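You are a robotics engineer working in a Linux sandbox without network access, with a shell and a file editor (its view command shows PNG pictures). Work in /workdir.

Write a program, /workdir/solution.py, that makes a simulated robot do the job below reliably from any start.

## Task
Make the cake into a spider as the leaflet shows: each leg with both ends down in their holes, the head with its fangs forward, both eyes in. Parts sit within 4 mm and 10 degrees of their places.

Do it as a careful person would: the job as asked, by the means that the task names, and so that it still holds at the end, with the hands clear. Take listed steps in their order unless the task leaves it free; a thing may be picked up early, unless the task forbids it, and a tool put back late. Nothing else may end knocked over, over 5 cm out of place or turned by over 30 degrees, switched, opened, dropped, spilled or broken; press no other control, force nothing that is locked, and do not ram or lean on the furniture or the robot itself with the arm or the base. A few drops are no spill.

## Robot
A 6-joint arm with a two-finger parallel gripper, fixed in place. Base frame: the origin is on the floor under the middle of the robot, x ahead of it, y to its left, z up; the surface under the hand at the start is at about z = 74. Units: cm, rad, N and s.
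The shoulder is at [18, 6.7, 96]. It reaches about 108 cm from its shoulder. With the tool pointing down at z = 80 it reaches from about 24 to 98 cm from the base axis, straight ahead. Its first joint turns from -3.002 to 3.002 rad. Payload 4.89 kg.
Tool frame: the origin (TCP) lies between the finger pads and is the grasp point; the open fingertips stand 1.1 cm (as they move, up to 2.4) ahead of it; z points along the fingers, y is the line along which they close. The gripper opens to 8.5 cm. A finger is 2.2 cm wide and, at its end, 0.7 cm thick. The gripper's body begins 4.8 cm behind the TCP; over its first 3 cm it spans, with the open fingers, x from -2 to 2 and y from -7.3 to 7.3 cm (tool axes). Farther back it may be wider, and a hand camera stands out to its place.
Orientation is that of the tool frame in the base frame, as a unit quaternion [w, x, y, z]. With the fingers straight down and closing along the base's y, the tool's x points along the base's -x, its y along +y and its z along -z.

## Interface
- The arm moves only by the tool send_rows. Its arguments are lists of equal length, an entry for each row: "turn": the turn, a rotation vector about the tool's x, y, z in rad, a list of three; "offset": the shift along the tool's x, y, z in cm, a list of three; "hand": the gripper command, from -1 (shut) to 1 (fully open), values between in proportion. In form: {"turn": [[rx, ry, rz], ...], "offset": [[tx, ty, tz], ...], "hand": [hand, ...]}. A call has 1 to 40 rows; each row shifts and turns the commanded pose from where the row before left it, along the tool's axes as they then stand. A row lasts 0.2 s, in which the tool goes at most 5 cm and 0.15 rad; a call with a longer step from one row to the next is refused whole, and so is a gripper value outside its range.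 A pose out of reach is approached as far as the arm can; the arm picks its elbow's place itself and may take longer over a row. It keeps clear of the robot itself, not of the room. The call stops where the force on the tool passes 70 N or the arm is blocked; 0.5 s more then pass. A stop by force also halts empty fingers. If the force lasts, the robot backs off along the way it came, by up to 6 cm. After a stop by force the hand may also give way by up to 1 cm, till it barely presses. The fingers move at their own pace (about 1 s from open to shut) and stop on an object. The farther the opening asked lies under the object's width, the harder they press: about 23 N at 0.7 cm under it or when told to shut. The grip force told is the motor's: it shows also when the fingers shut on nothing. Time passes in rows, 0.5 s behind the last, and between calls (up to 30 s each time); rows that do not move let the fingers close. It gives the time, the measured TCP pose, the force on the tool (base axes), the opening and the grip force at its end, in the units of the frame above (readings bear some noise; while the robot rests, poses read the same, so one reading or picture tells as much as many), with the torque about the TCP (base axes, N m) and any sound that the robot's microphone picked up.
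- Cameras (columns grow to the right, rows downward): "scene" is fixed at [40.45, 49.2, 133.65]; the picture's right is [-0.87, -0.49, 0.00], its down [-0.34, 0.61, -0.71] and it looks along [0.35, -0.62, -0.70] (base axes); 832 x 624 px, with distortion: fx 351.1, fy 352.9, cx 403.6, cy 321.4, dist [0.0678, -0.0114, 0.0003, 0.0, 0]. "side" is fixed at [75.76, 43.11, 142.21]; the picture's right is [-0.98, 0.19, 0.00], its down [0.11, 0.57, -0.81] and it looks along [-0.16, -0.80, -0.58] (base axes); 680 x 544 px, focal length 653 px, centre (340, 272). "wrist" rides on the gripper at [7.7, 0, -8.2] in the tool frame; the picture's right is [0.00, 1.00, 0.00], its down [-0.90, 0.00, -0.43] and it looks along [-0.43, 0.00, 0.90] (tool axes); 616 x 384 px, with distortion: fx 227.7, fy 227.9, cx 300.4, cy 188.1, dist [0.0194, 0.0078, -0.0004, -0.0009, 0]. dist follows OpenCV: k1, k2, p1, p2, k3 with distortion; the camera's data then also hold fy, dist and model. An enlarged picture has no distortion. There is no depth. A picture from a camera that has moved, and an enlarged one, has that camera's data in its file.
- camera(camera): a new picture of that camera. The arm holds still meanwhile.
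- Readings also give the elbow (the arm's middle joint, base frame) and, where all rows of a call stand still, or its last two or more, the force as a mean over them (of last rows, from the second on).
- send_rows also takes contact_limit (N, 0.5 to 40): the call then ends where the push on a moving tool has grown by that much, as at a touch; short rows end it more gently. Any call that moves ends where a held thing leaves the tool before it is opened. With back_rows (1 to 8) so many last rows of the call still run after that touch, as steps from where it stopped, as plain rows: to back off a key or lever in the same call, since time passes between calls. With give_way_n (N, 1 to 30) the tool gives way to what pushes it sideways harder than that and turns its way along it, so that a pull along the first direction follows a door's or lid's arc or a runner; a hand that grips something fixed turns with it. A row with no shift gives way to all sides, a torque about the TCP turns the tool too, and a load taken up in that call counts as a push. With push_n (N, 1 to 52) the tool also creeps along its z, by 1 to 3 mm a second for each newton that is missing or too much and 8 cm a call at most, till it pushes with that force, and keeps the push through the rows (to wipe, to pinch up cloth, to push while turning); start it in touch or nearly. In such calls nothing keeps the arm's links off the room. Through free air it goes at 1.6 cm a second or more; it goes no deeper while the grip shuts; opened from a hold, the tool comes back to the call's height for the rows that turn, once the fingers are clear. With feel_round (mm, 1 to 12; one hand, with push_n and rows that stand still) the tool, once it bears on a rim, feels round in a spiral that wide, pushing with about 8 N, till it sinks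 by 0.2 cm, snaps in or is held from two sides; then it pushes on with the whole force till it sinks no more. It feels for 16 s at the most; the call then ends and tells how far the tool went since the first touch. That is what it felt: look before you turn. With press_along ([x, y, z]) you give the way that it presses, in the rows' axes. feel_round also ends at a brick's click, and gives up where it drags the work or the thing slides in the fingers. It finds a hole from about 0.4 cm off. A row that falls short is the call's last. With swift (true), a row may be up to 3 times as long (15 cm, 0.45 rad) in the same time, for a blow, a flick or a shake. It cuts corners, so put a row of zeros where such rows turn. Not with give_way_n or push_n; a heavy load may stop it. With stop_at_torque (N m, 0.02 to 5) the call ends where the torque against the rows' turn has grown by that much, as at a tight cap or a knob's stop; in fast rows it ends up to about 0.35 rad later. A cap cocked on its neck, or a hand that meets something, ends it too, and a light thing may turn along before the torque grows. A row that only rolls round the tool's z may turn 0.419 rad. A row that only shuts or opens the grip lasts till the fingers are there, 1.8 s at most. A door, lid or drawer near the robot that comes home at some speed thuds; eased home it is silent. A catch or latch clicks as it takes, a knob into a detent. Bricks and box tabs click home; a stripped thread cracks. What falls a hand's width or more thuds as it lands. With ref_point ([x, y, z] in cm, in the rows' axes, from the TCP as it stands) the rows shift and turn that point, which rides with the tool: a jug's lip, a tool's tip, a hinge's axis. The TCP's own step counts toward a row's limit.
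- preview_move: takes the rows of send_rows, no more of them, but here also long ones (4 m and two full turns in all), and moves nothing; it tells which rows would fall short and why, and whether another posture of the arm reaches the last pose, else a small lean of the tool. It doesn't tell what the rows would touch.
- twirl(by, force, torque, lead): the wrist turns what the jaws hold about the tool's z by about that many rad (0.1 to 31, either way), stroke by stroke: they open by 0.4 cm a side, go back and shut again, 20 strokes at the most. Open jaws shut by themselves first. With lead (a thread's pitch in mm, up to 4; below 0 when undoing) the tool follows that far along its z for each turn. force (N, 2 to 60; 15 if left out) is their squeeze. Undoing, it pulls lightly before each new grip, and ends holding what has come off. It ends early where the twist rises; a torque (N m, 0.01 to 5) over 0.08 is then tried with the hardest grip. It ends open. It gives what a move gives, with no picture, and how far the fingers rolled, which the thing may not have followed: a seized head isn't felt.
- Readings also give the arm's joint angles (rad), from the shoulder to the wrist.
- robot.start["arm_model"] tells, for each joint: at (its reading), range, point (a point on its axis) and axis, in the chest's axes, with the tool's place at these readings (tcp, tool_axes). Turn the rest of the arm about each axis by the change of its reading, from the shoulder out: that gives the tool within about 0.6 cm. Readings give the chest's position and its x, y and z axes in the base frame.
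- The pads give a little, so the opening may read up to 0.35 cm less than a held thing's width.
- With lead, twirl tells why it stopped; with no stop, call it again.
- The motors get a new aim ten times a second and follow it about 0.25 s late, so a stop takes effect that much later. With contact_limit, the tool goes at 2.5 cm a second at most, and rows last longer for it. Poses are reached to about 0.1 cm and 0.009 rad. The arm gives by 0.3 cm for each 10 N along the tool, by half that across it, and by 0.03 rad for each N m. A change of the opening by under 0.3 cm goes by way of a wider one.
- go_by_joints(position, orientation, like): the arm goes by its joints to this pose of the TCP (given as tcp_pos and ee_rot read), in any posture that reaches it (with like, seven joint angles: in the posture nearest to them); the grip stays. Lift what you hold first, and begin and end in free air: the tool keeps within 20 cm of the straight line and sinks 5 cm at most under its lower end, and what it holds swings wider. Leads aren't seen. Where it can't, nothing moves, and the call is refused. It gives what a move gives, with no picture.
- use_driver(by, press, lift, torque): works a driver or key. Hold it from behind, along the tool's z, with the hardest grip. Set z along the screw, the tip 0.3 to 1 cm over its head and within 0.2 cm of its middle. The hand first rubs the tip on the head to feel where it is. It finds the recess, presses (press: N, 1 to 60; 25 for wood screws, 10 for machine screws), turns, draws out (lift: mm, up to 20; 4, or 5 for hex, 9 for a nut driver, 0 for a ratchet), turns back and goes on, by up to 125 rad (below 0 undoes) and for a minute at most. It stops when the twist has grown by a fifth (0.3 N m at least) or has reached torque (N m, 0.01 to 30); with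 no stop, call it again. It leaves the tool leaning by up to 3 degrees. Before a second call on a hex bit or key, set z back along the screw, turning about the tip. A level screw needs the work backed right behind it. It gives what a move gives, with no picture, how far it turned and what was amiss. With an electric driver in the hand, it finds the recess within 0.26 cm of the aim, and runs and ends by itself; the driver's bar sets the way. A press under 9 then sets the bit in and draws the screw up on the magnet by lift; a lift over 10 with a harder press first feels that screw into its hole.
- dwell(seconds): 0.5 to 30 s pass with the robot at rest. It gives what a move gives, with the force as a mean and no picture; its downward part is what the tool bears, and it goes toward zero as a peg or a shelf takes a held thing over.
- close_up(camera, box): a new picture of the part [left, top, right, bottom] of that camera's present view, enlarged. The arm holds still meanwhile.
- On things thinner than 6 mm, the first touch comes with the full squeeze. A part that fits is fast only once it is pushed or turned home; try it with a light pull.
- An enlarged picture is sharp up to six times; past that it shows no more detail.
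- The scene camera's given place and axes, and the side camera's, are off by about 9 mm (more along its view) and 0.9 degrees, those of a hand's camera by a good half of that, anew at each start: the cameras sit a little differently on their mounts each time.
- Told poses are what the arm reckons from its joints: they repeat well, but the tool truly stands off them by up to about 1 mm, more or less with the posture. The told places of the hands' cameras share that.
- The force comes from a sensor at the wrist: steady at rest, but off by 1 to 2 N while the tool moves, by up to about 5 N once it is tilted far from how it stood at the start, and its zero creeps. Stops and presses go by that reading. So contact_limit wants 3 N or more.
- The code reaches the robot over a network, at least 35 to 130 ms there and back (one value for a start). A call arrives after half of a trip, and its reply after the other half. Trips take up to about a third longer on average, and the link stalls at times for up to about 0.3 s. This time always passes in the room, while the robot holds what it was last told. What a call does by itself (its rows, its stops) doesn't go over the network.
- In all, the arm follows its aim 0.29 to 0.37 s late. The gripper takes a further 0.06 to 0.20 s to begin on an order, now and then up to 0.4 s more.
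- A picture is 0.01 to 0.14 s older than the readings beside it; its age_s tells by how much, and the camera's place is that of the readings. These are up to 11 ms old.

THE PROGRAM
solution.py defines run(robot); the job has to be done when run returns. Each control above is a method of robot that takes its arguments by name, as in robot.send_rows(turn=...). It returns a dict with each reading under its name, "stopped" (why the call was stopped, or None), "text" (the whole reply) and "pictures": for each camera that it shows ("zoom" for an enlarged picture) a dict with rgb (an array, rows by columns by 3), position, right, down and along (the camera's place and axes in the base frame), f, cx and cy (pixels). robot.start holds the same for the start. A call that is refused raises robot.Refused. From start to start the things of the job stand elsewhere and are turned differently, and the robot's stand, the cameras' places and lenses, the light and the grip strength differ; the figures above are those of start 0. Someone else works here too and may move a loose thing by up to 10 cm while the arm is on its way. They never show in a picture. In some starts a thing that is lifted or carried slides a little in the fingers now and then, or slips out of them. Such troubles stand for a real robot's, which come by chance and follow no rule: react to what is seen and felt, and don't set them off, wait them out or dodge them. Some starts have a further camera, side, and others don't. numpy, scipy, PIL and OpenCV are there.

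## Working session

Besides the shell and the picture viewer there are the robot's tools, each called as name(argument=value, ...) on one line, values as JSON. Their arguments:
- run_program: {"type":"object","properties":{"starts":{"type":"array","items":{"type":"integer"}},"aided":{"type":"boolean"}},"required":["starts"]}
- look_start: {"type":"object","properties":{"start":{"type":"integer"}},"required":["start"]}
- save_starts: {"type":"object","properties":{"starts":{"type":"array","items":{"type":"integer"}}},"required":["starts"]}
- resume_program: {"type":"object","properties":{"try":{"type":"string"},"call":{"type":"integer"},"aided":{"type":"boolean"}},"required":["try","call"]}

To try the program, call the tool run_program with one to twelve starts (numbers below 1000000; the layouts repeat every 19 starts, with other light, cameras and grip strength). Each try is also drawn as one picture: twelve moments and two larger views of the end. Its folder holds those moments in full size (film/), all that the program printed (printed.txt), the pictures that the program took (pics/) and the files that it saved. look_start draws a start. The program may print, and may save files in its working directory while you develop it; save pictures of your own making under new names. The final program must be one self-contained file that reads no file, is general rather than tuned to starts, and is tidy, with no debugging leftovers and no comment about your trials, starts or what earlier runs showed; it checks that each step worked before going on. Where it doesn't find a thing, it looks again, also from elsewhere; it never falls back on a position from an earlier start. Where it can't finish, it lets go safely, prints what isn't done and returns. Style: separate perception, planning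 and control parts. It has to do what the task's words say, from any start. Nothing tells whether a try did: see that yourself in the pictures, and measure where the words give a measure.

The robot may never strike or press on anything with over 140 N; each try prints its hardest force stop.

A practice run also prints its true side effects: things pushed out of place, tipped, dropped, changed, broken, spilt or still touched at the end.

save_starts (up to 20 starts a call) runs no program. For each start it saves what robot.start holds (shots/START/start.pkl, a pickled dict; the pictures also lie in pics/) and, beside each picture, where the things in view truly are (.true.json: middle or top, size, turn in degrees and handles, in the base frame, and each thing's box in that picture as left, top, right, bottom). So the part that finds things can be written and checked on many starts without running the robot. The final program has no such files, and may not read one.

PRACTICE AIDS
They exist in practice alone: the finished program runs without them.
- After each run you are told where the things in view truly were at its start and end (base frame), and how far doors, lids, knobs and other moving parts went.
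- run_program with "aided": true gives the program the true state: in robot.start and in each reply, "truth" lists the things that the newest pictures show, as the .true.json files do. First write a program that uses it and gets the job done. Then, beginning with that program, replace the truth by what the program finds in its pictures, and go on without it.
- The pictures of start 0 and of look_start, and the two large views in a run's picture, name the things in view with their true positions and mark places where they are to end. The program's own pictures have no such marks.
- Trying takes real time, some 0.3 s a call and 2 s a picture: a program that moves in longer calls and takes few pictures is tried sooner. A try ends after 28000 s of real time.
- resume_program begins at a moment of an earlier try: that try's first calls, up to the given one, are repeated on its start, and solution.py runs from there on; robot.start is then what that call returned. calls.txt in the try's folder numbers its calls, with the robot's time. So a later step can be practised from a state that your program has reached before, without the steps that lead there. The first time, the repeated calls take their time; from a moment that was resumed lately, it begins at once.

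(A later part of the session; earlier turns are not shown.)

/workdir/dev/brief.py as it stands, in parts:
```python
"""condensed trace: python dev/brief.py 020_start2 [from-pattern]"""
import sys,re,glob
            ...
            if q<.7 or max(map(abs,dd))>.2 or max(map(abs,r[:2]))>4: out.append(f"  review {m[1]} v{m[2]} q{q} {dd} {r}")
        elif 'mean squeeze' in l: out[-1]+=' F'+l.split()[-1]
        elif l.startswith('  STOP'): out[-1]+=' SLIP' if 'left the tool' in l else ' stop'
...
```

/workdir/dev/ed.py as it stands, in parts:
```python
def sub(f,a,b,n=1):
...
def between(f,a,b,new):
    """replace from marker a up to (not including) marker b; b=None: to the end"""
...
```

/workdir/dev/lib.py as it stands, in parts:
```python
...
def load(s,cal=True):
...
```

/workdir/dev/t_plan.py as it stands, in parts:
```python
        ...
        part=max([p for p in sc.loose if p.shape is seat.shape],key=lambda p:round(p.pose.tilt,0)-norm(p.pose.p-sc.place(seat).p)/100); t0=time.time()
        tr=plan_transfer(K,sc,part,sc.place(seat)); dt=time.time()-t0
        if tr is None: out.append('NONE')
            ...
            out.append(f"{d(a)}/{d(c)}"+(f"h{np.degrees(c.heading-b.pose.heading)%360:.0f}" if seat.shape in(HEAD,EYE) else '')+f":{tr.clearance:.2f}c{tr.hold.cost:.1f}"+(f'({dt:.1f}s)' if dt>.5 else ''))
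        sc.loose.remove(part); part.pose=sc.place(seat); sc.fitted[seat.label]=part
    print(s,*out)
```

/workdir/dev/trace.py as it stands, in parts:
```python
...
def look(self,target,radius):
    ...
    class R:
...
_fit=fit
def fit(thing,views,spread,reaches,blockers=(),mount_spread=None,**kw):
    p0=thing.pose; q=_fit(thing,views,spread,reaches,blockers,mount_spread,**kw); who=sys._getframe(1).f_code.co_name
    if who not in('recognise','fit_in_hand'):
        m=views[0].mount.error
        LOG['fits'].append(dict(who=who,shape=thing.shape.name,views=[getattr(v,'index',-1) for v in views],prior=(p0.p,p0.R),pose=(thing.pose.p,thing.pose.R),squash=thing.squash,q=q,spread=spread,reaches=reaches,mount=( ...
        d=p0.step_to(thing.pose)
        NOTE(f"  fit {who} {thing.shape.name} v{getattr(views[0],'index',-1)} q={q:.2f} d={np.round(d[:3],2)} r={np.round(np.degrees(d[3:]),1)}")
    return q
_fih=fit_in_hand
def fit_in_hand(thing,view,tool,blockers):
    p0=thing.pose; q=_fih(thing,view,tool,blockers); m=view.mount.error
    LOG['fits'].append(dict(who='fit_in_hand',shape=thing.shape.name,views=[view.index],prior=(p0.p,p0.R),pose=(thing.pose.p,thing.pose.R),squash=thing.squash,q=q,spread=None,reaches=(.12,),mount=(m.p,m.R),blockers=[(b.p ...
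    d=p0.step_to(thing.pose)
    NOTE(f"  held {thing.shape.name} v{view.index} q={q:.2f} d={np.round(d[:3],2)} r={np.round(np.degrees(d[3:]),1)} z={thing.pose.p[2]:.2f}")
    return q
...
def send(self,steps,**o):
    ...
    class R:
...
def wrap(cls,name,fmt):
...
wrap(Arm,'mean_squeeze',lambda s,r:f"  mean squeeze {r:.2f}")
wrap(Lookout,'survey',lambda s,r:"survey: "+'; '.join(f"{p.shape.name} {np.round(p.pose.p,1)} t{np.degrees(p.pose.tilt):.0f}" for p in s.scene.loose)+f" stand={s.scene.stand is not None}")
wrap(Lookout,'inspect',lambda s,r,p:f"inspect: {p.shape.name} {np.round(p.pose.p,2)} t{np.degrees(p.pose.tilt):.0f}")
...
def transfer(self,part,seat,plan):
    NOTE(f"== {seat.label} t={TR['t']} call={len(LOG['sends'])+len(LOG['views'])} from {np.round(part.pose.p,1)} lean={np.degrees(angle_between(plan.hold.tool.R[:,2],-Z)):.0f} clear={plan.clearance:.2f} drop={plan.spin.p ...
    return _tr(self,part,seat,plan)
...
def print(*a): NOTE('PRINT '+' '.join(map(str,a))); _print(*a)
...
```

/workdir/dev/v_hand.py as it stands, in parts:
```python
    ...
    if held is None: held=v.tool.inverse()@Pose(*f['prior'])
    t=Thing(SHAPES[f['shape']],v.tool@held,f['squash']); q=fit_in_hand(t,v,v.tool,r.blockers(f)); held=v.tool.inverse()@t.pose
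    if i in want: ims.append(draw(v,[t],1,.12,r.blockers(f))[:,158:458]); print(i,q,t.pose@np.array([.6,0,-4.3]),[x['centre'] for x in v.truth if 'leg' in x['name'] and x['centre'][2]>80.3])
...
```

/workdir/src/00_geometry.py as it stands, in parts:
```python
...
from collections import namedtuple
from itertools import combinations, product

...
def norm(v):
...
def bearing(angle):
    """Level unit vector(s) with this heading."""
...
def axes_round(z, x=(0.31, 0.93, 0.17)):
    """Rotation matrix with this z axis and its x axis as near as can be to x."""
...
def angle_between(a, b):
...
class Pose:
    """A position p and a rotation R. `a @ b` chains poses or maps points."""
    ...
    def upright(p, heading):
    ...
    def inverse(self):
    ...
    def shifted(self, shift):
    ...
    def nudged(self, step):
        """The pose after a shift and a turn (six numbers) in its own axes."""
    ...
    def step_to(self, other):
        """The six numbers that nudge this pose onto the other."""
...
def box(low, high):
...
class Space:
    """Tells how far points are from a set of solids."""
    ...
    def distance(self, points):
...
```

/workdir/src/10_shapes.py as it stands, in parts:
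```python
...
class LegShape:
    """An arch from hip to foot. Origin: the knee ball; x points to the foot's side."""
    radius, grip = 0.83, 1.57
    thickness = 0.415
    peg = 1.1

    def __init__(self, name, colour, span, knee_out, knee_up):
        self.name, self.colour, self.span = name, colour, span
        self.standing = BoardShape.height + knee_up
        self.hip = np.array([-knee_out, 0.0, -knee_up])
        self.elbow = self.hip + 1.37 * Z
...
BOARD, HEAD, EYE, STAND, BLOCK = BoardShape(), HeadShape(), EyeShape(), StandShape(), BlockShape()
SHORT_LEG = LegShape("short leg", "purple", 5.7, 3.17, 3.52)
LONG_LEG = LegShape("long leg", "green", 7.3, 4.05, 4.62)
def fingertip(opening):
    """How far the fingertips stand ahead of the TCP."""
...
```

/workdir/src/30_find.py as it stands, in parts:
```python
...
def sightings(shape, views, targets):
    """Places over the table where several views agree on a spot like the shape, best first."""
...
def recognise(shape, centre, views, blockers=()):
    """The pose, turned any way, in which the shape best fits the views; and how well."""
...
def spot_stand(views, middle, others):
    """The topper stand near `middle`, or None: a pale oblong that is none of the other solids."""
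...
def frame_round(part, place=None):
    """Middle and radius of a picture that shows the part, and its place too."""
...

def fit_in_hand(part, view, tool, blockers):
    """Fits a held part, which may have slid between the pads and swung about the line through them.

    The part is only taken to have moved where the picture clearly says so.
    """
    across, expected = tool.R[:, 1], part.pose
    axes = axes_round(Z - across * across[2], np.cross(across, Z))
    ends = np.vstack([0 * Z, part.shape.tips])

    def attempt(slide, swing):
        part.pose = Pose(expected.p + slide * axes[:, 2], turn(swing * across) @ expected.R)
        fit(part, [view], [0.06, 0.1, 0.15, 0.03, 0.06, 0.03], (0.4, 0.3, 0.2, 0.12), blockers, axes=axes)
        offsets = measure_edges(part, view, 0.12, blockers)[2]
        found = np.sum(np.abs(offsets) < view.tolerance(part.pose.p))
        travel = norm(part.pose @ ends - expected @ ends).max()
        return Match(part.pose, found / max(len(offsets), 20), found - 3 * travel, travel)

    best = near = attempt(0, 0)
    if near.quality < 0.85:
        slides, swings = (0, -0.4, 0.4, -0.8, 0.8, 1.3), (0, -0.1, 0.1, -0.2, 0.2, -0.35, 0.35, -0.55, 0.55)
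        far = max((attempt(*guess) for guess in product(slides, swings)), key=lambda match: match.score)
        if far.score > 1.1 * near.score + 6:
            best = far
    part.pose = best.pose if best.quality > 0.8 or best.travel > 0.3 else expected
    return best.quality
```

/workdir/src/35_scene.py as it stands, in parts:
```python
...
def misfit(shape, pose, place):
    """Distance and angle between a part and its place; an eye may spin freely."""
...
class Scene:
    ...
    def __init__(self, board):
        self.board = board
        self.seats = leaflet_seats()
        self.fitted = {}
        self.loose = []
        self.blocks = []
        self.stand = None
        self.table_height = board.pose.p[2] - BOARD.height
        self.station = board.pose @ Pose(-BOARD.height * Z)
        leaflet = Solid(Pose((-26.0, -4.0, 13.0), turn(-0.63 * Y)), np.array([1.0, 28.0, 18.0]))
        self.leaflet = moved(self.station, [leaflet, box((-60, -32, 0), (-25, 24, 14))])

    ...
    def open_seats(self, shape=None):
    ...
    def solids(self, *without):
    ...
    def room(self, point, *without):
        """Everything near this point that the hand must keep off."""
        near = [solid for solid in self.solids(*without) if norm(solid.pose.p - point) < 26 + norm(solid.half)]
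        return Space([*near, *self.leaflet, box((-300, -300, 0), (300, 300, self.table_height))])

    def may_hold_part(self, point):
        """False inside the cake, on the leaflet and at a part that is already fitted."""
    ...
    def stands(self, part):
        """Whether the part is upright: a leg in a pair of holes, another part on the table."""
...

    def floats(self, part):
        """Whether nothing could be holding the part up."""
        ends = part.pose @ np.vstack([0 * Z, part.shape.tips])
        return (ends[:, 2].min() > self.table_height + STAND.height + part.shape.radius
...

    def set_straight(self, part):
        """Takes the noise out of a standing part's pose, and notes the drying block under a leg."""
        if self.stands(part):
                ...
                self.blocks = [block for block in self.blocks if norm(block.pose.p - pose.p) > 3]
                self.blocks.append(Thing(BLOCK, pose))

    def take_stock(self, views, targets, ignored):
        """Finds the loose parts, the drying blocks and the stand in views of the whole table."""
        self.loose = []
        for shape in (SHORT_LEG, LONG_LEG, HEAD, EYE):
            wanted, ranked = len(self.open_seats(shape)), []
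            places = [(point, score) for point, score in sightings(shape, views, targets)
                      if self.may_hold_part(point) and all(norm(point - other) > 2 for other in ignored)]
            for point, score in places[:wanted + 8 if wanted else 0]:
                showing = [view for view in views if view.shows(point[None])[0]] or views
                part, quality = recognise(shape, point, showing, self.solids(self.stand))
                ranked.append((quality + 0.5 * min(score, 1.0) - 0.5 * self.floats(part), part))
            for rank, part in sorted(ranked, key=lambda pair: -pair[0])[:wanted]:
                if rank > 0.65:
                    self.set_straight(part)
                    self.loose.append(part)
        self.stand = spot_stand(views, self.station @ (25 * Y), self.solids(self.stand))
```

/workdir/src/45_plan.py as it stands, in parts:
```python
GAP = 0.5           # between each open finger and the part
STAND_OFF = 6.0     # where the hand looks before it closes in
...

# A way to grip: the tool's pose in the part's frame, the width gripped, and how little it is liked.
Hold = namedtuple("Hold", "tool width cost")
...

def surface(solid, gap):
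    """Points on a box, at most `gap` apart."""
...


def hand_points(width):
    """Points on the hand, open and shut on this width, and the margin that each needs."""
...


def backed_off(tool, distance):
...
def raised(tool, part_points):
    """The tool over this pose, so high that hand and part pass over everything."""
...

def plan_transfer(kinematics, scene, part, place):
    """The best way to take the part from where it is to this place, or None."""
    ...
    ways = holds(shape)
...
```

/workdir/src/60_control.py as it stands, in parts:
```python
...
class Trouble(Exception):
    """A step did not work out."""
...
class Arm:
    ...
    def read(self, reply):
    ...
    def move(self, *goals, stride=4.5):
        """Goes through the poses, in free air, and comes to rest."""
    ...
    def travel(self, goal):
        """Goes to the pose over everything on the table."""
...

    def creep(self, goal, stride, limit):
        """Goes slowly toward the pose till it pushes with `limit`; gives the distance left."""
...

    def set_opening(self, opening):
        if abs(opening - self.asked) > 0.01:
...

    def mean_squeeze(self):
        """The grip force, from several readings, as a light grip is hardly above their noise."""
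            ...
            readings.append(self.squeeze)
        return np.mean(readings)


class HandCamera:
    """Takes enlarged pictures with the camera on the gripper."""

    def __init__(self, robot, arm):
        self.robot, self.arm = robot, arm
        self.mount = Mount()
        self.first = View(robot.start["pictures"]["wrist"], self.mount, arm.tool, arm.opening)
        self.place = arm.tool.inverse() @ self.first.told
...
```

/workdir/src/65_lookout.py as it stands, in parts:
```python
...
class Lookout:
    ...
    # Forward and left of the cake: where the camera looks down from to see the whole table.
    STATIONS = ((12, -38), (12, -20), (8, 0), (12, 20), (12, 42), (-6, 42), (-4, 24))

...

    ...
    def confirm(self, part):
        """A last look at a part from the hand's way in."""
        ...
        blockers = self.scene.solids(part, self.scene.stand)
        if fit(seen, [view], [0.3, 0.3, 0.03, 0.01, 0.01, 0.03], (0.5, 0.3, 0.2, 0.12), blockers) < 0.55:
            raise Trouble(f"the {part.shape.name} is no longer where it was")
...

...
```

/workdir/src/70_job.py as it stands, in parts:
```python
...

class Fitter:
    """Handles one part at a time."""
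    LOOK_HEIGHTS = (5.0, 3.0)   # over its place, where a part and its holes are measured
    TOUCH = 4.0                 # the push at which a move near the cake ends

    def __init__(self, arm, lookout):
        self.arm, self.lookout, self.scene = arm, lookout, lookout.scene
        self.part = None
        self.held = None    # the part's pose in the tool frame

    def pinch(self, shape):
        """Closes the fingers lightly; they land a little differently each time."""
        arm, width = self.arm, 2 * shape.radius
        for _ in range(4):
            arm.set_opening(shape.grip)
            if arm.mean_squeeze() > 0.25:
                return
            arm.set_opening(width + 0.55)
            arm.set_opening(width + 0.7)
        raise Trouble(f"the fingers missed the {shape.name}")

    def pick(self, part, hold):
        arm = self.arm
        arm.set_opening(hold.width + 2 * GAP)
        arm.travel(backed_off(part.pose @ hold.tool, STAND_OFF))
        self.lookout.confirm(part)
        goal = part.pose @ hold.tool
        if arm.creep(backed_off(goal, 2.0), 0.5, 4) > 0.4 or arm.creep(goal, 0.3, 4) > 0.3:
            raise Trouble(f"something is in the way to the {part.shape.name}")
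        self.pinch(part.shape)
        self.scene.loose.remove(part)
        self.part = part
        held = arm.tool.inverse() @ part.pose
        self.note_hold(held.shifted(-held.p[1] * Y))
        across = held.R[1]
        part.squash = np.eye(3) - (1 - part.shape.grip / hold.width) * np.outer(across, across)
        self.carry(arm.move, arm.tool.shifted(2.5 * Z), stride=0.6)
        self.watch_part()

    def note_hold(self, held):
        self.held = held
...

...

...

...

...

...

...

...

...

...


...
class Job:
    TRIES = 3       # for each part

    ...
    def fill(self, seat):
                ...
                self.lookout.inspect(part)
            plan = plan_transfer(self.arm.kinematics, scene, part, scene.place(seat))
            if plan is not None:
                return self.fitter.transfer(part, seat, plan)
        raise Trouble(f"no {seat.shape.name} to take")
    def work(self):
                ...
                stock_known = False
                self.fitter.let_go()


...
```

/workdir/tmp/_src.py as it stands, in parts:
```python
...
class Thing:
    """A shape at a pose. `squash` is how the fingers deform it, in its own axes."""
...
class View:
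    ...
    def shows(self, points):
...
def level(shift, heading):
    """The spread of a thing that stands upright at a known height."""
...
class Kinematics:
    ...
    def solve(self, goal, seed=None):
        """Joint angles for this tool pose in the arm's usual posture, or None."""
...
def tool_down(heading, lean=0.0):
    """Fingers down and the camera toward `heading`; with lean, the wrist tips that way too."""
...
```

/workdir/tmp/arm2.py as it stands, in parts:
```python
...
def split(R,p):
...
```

```bash
cd /workdir && python - <<'E'
exec(open('dev/ed.py').read())
sub('src/00_geometry.py','from itertools','from functools import lru_cache\nfrom itertools')
sub('src/10_shapes.py','radius, grip = 0.83, 1.57','radius, grip = 0.83, 1.58')
F='src/30_find.py'
sub(F,'''def fit_in_hand(part, view, tool, blockers):''','''def fit_in_hand(part, view, tool, blockers, closely):''')
sub(F,'''    The part is only taken to have moved where the picture clearly says so.
''','''    The part is only taken to have moved where the picture clearly says so; small moves
    count only when looking `closely`, which needs a plain background.
''')
sub(F,'if near.quality < 0.85:','if near.quality < (0.85 if closely else 0.55):')
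sub(F,'''    part.pose = best.pose if best.quality > 0.8 or best.travel > 0.3 else expected''','''    part.pose = best.pose if best is not near or closely and (best.quality > 0.8 or best.travel > 0.3) else expected''')
C='src/35_scene.py'
between(C,'    def floats(','    def set_straight','''    def rests(self, part):
        """Whether something could be holding the part up."""
        support = Space([*self.solids(part), self.table])
        gaps = support.distance(part.pose @ np.vstack([0 * Z, part.shape.tips]))
        return self.stands(part) or min(gaps[0] - part.shape.radius, *gaps[1:]) < 1.0

''')
sub(C,'''        self.station = board''','''        self.table = box((-300, -300, 0), (300, 300, self.table_height))
        self.station = board''')
sub(C,'''*self.leaflet, box((-300, -300, 0), (300, 300, self.table_height))])''','''*self.leaflet, self.table])''')
sub(C,'''                self.blocks.append(Thing(BLOCK, pose))
''','''                self.blocks.append(Thing(BLOCK, pose))
        elif part.shape is EYE:
            part.pose = Pose(part.pose.p, axes_round(part.pose.R[:, 2], Z + 1e-3 * X))
''')
between(C,'    def take_stock(',None,'''    def take_stock(self, views, targets, ignored):
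        """Finds the loose parts, the drying blocks and the stand in views of the whole table."""
        known, self.loose = self.loose, []
        for shape in (SHORT_LEG, LONG_LEG, HEAD, EYE):
            if shape is HEAD:
                self.stand = spot_stand(views, self.station @ (25 * Y), self.solids(self.stand))
            wanted = len(self.open_seats(shape))
            earlier = [part for part in known if part.shape is shape]
            ranked = self.candidates(shape, earlier, views, targets, ignored) if wanted else []
            for rank, part in sorted(ranked, key=lambda pair: -pair[0])[:wanted]:
                if rank > 0.55:
                    self.set_straight(part)
                    self.loose.append(part)

    def candidates(self, shape, earlier, views, targets, ignored):
        """Things that may be parts of this shape, each with a rank."""
        def showing(point):
            return [view for view in views if view.shows(point[None])[0]]

        ranked, blockers = [], self.solids(self.stand)
        for part in earlier:
            again, near = Thing(shape, part.pose), showing(part.pose.p)
            quality = fit(again, near, [0.3] * 3 + [0.05] * 3, (0.5, 0.3, 0.15), blockers) if near else 0.6
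            if quality > 0.55:
                ranked.append((quality + 0.5 * bool(near), again))
        for point, score in sightings(shape, views, targets)[:14]:
            if (self.may_hold_part(point) and all(norm(point - other) > 2 for other in ignored)
                    and all(norm(point - part.pose.p) > 1.5 * shape.radius for _, part in ranked)):
                part, quality = recognise(shape, point, showing(point) or views, blockers)
                if self.rests(part):
                    ranked.append((quality + 0.5 * min(score, 1.0), part))
        return ranked
''')
P='src/45_plan.py'
between(P,'# A way to grip','def surface(','''# A way to grip: the tool's pose in the part's frame, the width gripped, the opening asked
# for, and how little it is liked.
Hold = namedtuple("Hold", "tool width grip cost")
# A way to set a held part in: its turn in its place, and how far over the place it is let go.
Landing = namedtuple("Landing", "spin drop cost")


def hold_at(shape, contact, rotation, bite, cost, offset=0.0):
    """Fingertips `bite` past the contact point, and `offset` aside along the tool's x."""
    width = 2 * shape.radius
    return Hold(Pose(contact - rotation @ (offset, 0, fingertip(width) - bite), rotation), width, shape.grip, cost)


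@lru_cache
def holds(shape):
    """The ways to grip a part of this shape."""
    headings = 2 * np.pi * np.arange(24) / 24
    if shape is HEAD:
        return [hold_at(shape, 0.3 * Z, tool_down(heading, lean), bite, 0.3 * (1 - bite) + 0.5 * max(lean, 0))
                for heading, lean, bite in product(headings, (0, -0.4, -0.8, 0.4, 0.8), (0.9, 0.4))
                if abs(np.cos(heading)) > 0.65]
    if shape is EYE:
        leans = (0, -0.4, -0.6, -0.8, -1.0, -1.3, 0.4, 0.6, 0.8)
        return [hold_at(shape, 0 * Z, tool_down(heading, lean), bite, 0.6 - bite + 0.3 * abs(offset), offset)
                for heading, lean, bite, offset in product(headings, leans, (0.6, 0.35), (0, 0.35, -0.35))]
    # Leaning out over the foot gives the camera the best view of it.
    return [hold_at(shape, 0 * Z, tool_down(heading, lean), 1.1, 0.8 * heading + 3 * abs(lean - 0.45))
            for heading, lean in product((0, np.pi), (0, 0.15, 0.3, 0.45, -0.2, -0.4))]


''')
sub(P,'def hand_points(','@lru_cache\ndef hand_points(')
between(P,'def plan_transfer(',None,'''class Planner:
    """Finds ways to take one part from where it is to one place."""
    ENOUGH, LEAST = 0.45, 0.08      # clearance of the hand

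    def __init__(self, kinematics, scene, part, place):
        self.kinematics, self.part, self.place = kinematics, part, place
        self.here, self.there = scene.room(part.pose.p, part), scene.room(place.p, part)
        self.known = {}

    @staticmethod
    def gap(room, tool, hold):
        points, margins = hand_points(hold.width)
        return (room.distance(tool @ points) - margins).min()

    def effort(self, room, tool, hold):
        """The cost of having the hand at this pose: infinite if it is out of reach or not clear."""
        key = (room, *np.round([*tool.p, *tool.R.ravel()], 3))
        if key not in self.known:
            self.known[key] = np.inf
            high = raised(tool, hold.tool.inverse() @ self.part.shape.tips)
            clearance = self.ENOUGH
            for pose in (tool, backed_off(tool, 2.0), backed_off(tool, STAND_OFF), tool.shifted(2.5 * Z)):
                clearance = min(clearance, self.gap(room, pose, hold))
                if clearance < self.LEAST:
                    return np.inf
            if all(self.kinematics.solve(pose) is not None for pose in (tool, backed_off(tool, STAND_OFF), high)):
                winding = angle_between(tool.R[:, 0] * (1, 1, 0), -tool.p * (1, 1, 0))
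                self.known[key] = self.leaning(tool) + 0.02 * winding + 1.5 * (self.ENOUGH - clearance)
        return self.known[key]

    @staticmethod
    def leaning(tool):
        return 0.6 * angle_between(tool.R[:, 2], -Z)

    def landing(self, hold):
        """The best way to set the part in with this hold, or None."""
        shape, best = self.part.shape, None
        spins = 2 * np.pi * np.arange(24) / 24 if shape is EYE else [0.0]
        for drop, angle in product(np.arange(0, shape.peg - 0.55, 0.3), spins):
            if best is None or 2 * drop < best.cost - self.leaning(hold.tool):
                spin = Pose.upright(0 * Z, angle)
                cost = 2 * drop + self.effort(self.there, (self.place @ spin @ hold.tool).shifted(drop * Z), hold)
                if cost < (np.inf if best is None else best.cost):
                    best = Landing(spin, drop, cost)
        return best

    def hold(self):
        """The best hold that serves both to take the part and to set it in, or None."""
        def least_cost(hold):
            return hold.cost + self.leaning(self.part.pose @ hold.tool) + self.leaning(hold.tool)

        best, best_cost = None, np.inf
        for hold in sorted(holds(self.part.shape), key=least_cost):
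            if least_cost(hold) >= best_cost:
                break
            cost = hold.cost + self.effort(self.here, self.part.pose @ hold.tool, hold)
            landing = self.landing(hold) if cost + self.leaning(hold.tool) < best_cost else None
            if landing is not None and cost + landing.cost < best_cost:
                best, best_cost = hold, cost + landing.cost
        return best
''')
A='src/60_control.py'
between(A,'    def creep(','    def set_opening','''    def creep(self, goal, stride, limit, stir=0.0):
        """Goes slowly toward the pose till it pushes with `limit`; gives the distance left.

        With `stir`, it goes round in level circles of that radius on the way.
        """
        step = self.tool.step_to(goal)
        count = int(max(norm(step[:3]) / stride, norm(step[3:]) / 0.04)) + 1
        poses = [self.tool.nudged(step * index / count).shifted(stir * (0 < index < count) * bearing(1.05 * index))
                 for index in range(count + 1)]
        self.send([a.step_to(b) for a, b in zip(poses, poses[1:])] + self.REST, contact_limit=limit)
        return norm(self.tool.p - goal.p)

''')
sub(A,'''        return np.mean(readings)
''','''        return np.mean(readings)

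    def feels_part(self):
        """Whether any of a few readings shows more grip force than empty fingers do."""
        for _ in range(10):
            if self.squeeze > 0.25:
                return True
            self.send(self.REST[:1])
        return False
''')
L='src/65_lookout.py'
sub(L,'''((12, -38), (12, -20), (8, 0), (12, 20), (12, 42), (-6, 42), (-4, 24))''','''((6, -40), (20, -30), (6, -22), (21, -10), (6, 0), (22, 10), (22, 28), (22, 46),
                (6, 46), (-8, 46), (-6, 24), (6, 22))''')
sub(L,'''[0.3, 0.3, 0.03, 0.01, 0.01, 0.03], (0.5, 0.3, 0.2, 0.12), blockers) < 0.55:''','''[0.3, 0.3, 0.03, 0.01, 0.01, 0.03], (0.5, 0.3, 0.2, 0.12), blockers,
               axes=np.eye(3)) < 0.45:''')
J='src/70_job.py'
between(J,'class Fitter:','# =====','''class Fitter:
    """Handles one part at a time."""
    LOOK_HEIGHT = 3.5   # over its place, where a part and its holes are measured
    TOUCH = 4.0         # the push at which a move near things ends

    def __init__(self, arm, lookout):
        self.arm, self.lookout, self.scene = arm, lookout, lookout.scene
        self.part = None
        self.hold = None
        self.origin = None      # the tool's pose where the part was taken

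    def pinch(self, part, hold):
        """Closes the fingers lightly. They land a little differently each time, and a dent narrows a part."""
        for less in (0, 0, 0.03, 0.06, 0.09, 0.12, 0.15, 0.18):
            self.arm.set_opening(hold.grip - less)
            if self.arm.mean_squeeze() > 0.25:
                return
            self.arm.set_opening(hold.width + 0.55)
            self.arm.set_opening(hold.width + 0.7)
            self.lookout.confirm(part)
        raise Trouble(f"the fingers do not get hold of the {part.shape.name}")

    def pick(self, part, hold):
        arm = self.arm
        arm.set_opening(hold.width + 2 * GAP)
        arm.travel(backed_off(part.pose @ hold.tool, STAND_OFF))
        self.lookout.confirm(part)
        goal = part.pose @ hold.tool
        if arm.creep(backed_off(goal, 2.0), 0.5, self.TOUCH) > 0.4 or arm.creep(goal, 0.3, self.TOUCH) > 0.3:
            raise Trouble(f"something is in the way to the {part.shape.name}")
        self.pinch(part, hold)
        self.scene.loose.remove(part)
        self.part, self.hold, self.origin = part, hold, arm.tool
        held = arm.tool.inverse() @ part.pose
        self.note_hold(held.shifted(-held.p[1] * Y))
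        across = held.R[1]
        part.squash = np.eye(3) - (1 - hold.grip / hold.width) * np.outer(across, across)
        self.carry(arm.move, arm.tool.shifted(2.5 * Z), stride=0.6)
        self.watch_part(closely=not isinstance(part.shape, LegShape))

    def note_hold(self, held):
        """Takes note of the part's pose in the tool frame."""
        self.hold = self.hold._replace(tool=held.inverse())
        self.arm.load = held @ self.part.shape.tips

    def tool_for(self, place, height):
        return place.shifted(height * Z) @ self.hold.tool

    def carry(self, move, *goal, **options):
        """Makes the move; where the robot feels the part go, looks whether it is still there."""
        for _ in range(4):
            try:
                return move(*goal, **options)
            except Slip:
                self.watch_part()
        raise Trouble(f"the {self.part.shape.name} keeps slipping")

    def watch_part(self, place=None, closely=False):
        """Measures how the part sits in the fingers; gives the view, which shows its place too."""
        part, arm = self.part, self.arm
        part.pose = arm.tool @ self.hold.tool.inverse()
        view = self.lookout.camera.look(*frame_round(part, place))
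        quality = fit_in_hand(part, view, arm.tool, self.scene.solids(), closely)
        if quality < 0.3 or quality < 0.75 and not arm.feels_part():
            raise Trouble(f"the {part.shape.name} is not in the fingers")
        self.note_hold(arm.tool.inverse() @ part.pose)
        return view

    def watch_place(self, view, seat, carrier):
        """Measures where the holes are, as seen from here; False if they are not where they were."""
        blockers = self.scene.solids(self.scene.carrier(seat)) + self.part.solids
        heading = 0.004 if carrier.shape is BOARD else 0.03
        return fit(carrier, [view], level(0.15, heading), (0.3, 0.2, 0.15, 0.1), blockers) > 0.45

    def plan_landing(self, place):
        """The part's pose in this place, turned as suits the hand, and how far over it to let go."""
        landing = Planner(self.arm.kinematics, self.scene, self.part, place).landing(self.hold)
        if landing is None:
            raise Trouble(f"the {self.part.shape.name} cannot be set in as it is held")
        return place @ landing.spin, landing.drop

    def hover(self, seat):
        """Brings the part high over its holes; gives the thing that they are in, as seen from there."""
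        for _ in range(3):
            carrier = Thing(self.scene.carrier(seat).shape, self.scene.carrier(seat).pose)
            place, _ = self.plan_landing(carrier.pose @ seat.pose)
            self.carry(self.arm.travel, raised(self.tool_for(place, self.LOOK_HEIGHT), self.arm.load))
            if self.watch_place(self.watch_part(place), seat, carrier):
                return carrier
            self.carry(self.lookout.refind_board)
        raise Trouble(f"the place of the {seat.label} is not seen")

    def line_up(self, seat, carrier):
        """Measures part and holes from close by; False if either was not as expected."""
        place, _ = self.plan_landing(carrier.pose @ seat.pose)
        tool, before = self.tool_for(place, self.LOOK_HEIGHT), self.arm.load
        if isinstance(seat.shape, LegShape):    # a step to the rear sets the foot off against the plain board
            tool = tool.shifted(1.1 * np.sign(seat.pose.p[1]) * place.R[:, 1])
        self.carry(self.arm.move, tool, stride=2.0)
        if not self.watch_place(self.watch_part(place, closely=True), seat, carrier):
            carrier.pose = self.hover(seat).pose
            return False
        return norm(self.arm.load - before).max() < 0.5

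    def lower(self, place, drop, stir):
        """Lowers the part's pegs into the holes under this place; True if they went in."""
        arm, shape = self.arm, self.part.shape
        self.carry(arm.move, self.tool_for(place, shape.peg + 1.2), stride=1.0)
        arm.creep(self.tool_for(place, shape.peg + 0.2), 0.3, self.TOUCH)
        arm.creep(self.tool_for(place, drop - 0.1), 0.08 if stir else 0.2, self.TOUCH, stir)
        self.watch_part(place, closely=True)
        off = place.step_to(self.part.pose)
        return norm(off[:2]) < 0.3 and off[2] < drop + 0.35 and misfit(shape, self.part.pose, place)[1] < 0.12

    def set_in(self, seat):
        """Puts the held part into its holes, and gives its pose there."""
        carrier, attempt = self.hover(seat), 0
        for _ in range(9):
            if self.line_up(seat, carrier):
                place, drop = self.plan_landing(carrier.pose @ seat.pose)
                if self.lower(place, drop, stir=0.1 * min(attempt + (seat.shape is HEAD), 2)):
                    return place
                attempt += 1
                self.carry(self.arm.move, self.arm.tool.shifted(2.5 * Z), stride=0.6)
        raise Trouble(f"the {seat.label} does not go in")

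    def let_go(self):
        """Opens the fingers and draws the hand back."""
        arm = self.arm
        if self.part is not None:
            arm.set_opening(self.hold.width + 2 * GAP)
            self.part.squash = np.eye(3)
        self.part, arm.load = None, arm.load[:0]
        arm.move(backed_off(arm.tool, 2.0), backed_off(arm.tool, STAND_OFF), stride=2.0)

    def give_up(self):
        """Frees the hand; a part that is still in it goes back to where it was taken."""
        if self.part is not None and self.arm.feels_part():
            try:
                self.carry(self.arm.travel, self.origin.shifted(2.5 * Z))
                self.arm.creep(self.origin, 0.1, self.TOUCH, stir=0.1)
            except Trouble as trouble:
                print(f"While putting it back: {trouble}")
        self.let_go()

    def transfer(self, part, seat, hold):
        self.pick(part, hold)
        place = self.set_in(seat)
        self.let_go()
        part.pose = Pose(self.scene.place(seat).p, place.R)
        self.scene.fitted[seat.label] = part


''')
sub(J,'TRIES = 3 ','TRIES = 4 ')
sub(J,'''            plan = plan_transfer(self.arm.kinematics, scene, part, scene.place(seat))
            if plan is not None:
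                return self.fitter.transfer(part, seat, plan)''','''            hold = Planner(self.arm.kinematics, scene, part, scene.place(seat)).hold()
            if hold is not None:
                return self.fitter.transfer(part, seat, hold)''')
sub(J,'''                self.fitter.let_go()
''','''                self.fitter.give_up()
''')
T='dev/trace.py'
sub(T,'def fit_in_hand(thing,view,tool,blockers):','def fit_in_hand(thing,view,tool,blockers,closely):')
sub(T,'q=_fih(thing,view,tool,blockers)','q=_fih(thing,view,tool,blockers,closely)')
sub(T,'spread=None,','spread=closely,')
sub(T,"lean={np.degrees(angle_between(plan.hold.tool.R[:,2],-Z)):.0f} clear={plan.clearance:.2f} drop={plan.spin.p[2]}","lean={np.degrees(angle_between(plan.tool.R[:,2],-Z)):.0f}")
sub(T,"if who not in('recognise','fit_in_hand'):","if who not in('recognise','attempt','candidates'):")
sub(T,"wrap(Lookout,'survey'","wrap(Fitter,'lower',lambda s,r,place,drop,stir:f\"  lower drop={drop:.1f} stir={stir} ok={r} off={np.round(place.step_to(s.part.pose)[:3],2)}\")\nwrap(Lookout,'survey'")
sub('dev/brief.py',"        elif 'mean squeeze'","        elif l.startswith('  lower'): out[-1]+=(' OK' if 'ok=True' in l else ' NO'+re.sub(r'\\s+',' ',l.split('off=')[1]))+('' if 'drop=0.0' in l else 'd'+l.split('drop=')[1][:3])\n        elif 'mean squeeze'")
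for f in ('dev/t_hand.py','dev/v_hand.py'): sub(f,'r.blockers(f));',"r.blockers(f),f['spread']);",1)
between('dev/t_plan.py','        tr=plan_transfer','        sc.loose.remove','''        sc.set_straight(part); pl=Planner(K,sc,part,sc.place(seat)); h=pl.hold(); dt=time.time()-t0
        if h is None: out.append('NONE')
        else:
            L=pl.landing(h); a=part.pose@h.tool; c=sc.place(seat)@L.spin@h.tool; d=lambda t:round(np.degrees(angle_between(t.R[:,2],-Z)))
            out.append(f"{d(a)}/{d(c)}"+(f"h{np.degrees(c.heading-b.pose.heading)%360:.0f}" if seat.shape in(HEAD,EYE) else '')+(f'd{L.drop:.1f}' if L.drop else '')+(f'({dt:.1f}s)' if dt>1.5 else ''))
''')
E
python dev/t_plan.py; sed -i '/^def targets/,/^    return out/d' dev/t_head.py; python dev/t_head.py | tail -8
```

```text
0 11 8 True 8.1s 26/26 26/26 26/26 26/26 26/26 26/26 17/17 26/26 30/23h315 0/0h15 0/0h90
3 11 8 True 7.0s 26/26 26/26 26/26 26/26 26/26 26/26 26/26 26/26 0/0h315 0/0h15 0/0h90
4 11 8 True 8.7s 26/26 26/26 26/26 26/26 26/26 26/26 17/17 26/26 31/23h45 0/0h15 0/0h90
5 11 8 True 7.6s 26/26 26/26 26/26 26/26 17/17 26/26 26/26 26/26 0/0h315 0/0h0 23/23h75(7.0s)
7 11 8 True 6.0s 26/26 26/26 26/26 26/26 26/26 26/26 26/26 26/26 44/0h135 0/0h0 0/0h90
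9 11 8 True 7.1s 26/26 26/26 26/26 26/26 26/26 26/26 26/26 26/26 0/0h45 0/0h30 0/0h90
10 11 8 True 6.3s 26/26 26/26 26/26 26/26 26/26 26/26 26/26 26/26 0/0h135 0/0h15 0/0h90
11 11 8 True 6.3s 26/26 26/26 26/26 26/26 26/26 26/26 26/26 26/26 0/0h315 26/75h150(2.2s) 0/0h90
13 11 8 True 6.6s 26/26 26/26 26/26 26/26 26/26 26/26 26/26 26/26 0/0h45 0/0h15 0/0h90
14 11 8 True 6.7s 26/26 26/26 26/26 26/26 26/26 26/26 26/26 26/26 1/0h315 0/0h360 0/0h90
16 11 8 True 6.9s 26/26 26/26 26/26 26/26 26/26 26/26 26/26 26/26 0/0h45 0/0h30 0/0h90
17 11 8 True 6.8s 26/26 26/26 26/26 26/26 26/26 26/26 17/17 26/26 32/23h225 0/0h15 0/0h90
18 11 8 True 8.4s 26/26 26/26 26/26 26/26 26/26 26/26 26/26 26/26 30/23h135 0/0h15 0/0h90
020_start2 6 10 [(0, array([ 0. , -0.1,  0.1]), np.float64(1.75))] ['-', '-', '-', 0.71, 0.71, 0.78, 0.75] [np.float64(0.99)]
020_start2 71 8 [(0, array([ 1.1,  0.7, -0. ]), np.float64(1.59))] ['-', '-', '-', 0.71, 0.56, 0.71, 0.81] [np.float64(0.97)]
020_start2 81 10 [(0, array([ 0.6,  0.1, -1. ]), np.float64(1.18))] ['-', '-', '-', 0.67, 0, 0.78, '-'] [np.float64(0.99)]
020_start9 6 8 [(0, array([ 0.4, -0.2, -0.7]), np.float64(1.99))] ['-', '-', 0.69, 0.59, 0.69, 0.76, 0.76] [np.float64(0.92)]
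020_start9 90 8 [] ['-', 0.4, 0, 0, '-', '-', '-'] []
020_start9 97 10 [] ['-', 0.48, 0.35, 0.4, '-', '-', '-'] []
[(array([ 33.051, -65.182,  76.872]), np.float64(1.0428485637195166))]
0.2318840579710145 [ 32.352 -65.218  76.464] 0.7318354868046423
```

```bash
cd /workdir && ls && wc -l src/*.py && cat build.sh && ls dev
```

```text
__pycache__
build.sh
dev
pics
runs
shots
solution.py
src
start0
tmp
  155 src/00_geometry.py
  233 src/10_shapes.py
  203 src/20_view.py
  181 src/30_find.py
  136 src/35_scene.py
   76 src/40_kinematics.py
  141 src/45_plan.py
  119 src/60_control.py
  129 src/65_lookout.py
  217 src/70_job.py
 1590 total
#!/bin/sh
cd /workdir; cat src/*.py "$@" > solution.py; python -m py_compile solution.py && wc -l solution.py
a_gap.py
a_grip.py
a_grip2.py
a_grip6.py
a_grip7.py
brief.py
d_board.py
d_eye.py
d_head.py
d_leg.py
d_plan.py
ed.py
gather.py
lib.py
t_board.py
t_cal.py
t_find.py
t_hand.py
t_head.py
t_leg.py
t_plan.py
t_rec.py
t_stand.py
t_sur.py
trace.py
v_hand.py
x_grip.py
x_grip2.py
x_grip3.py
x_grip4.py
x_grip5.py
x_grip6.py
x_grip7.py
x_grip8.py
```

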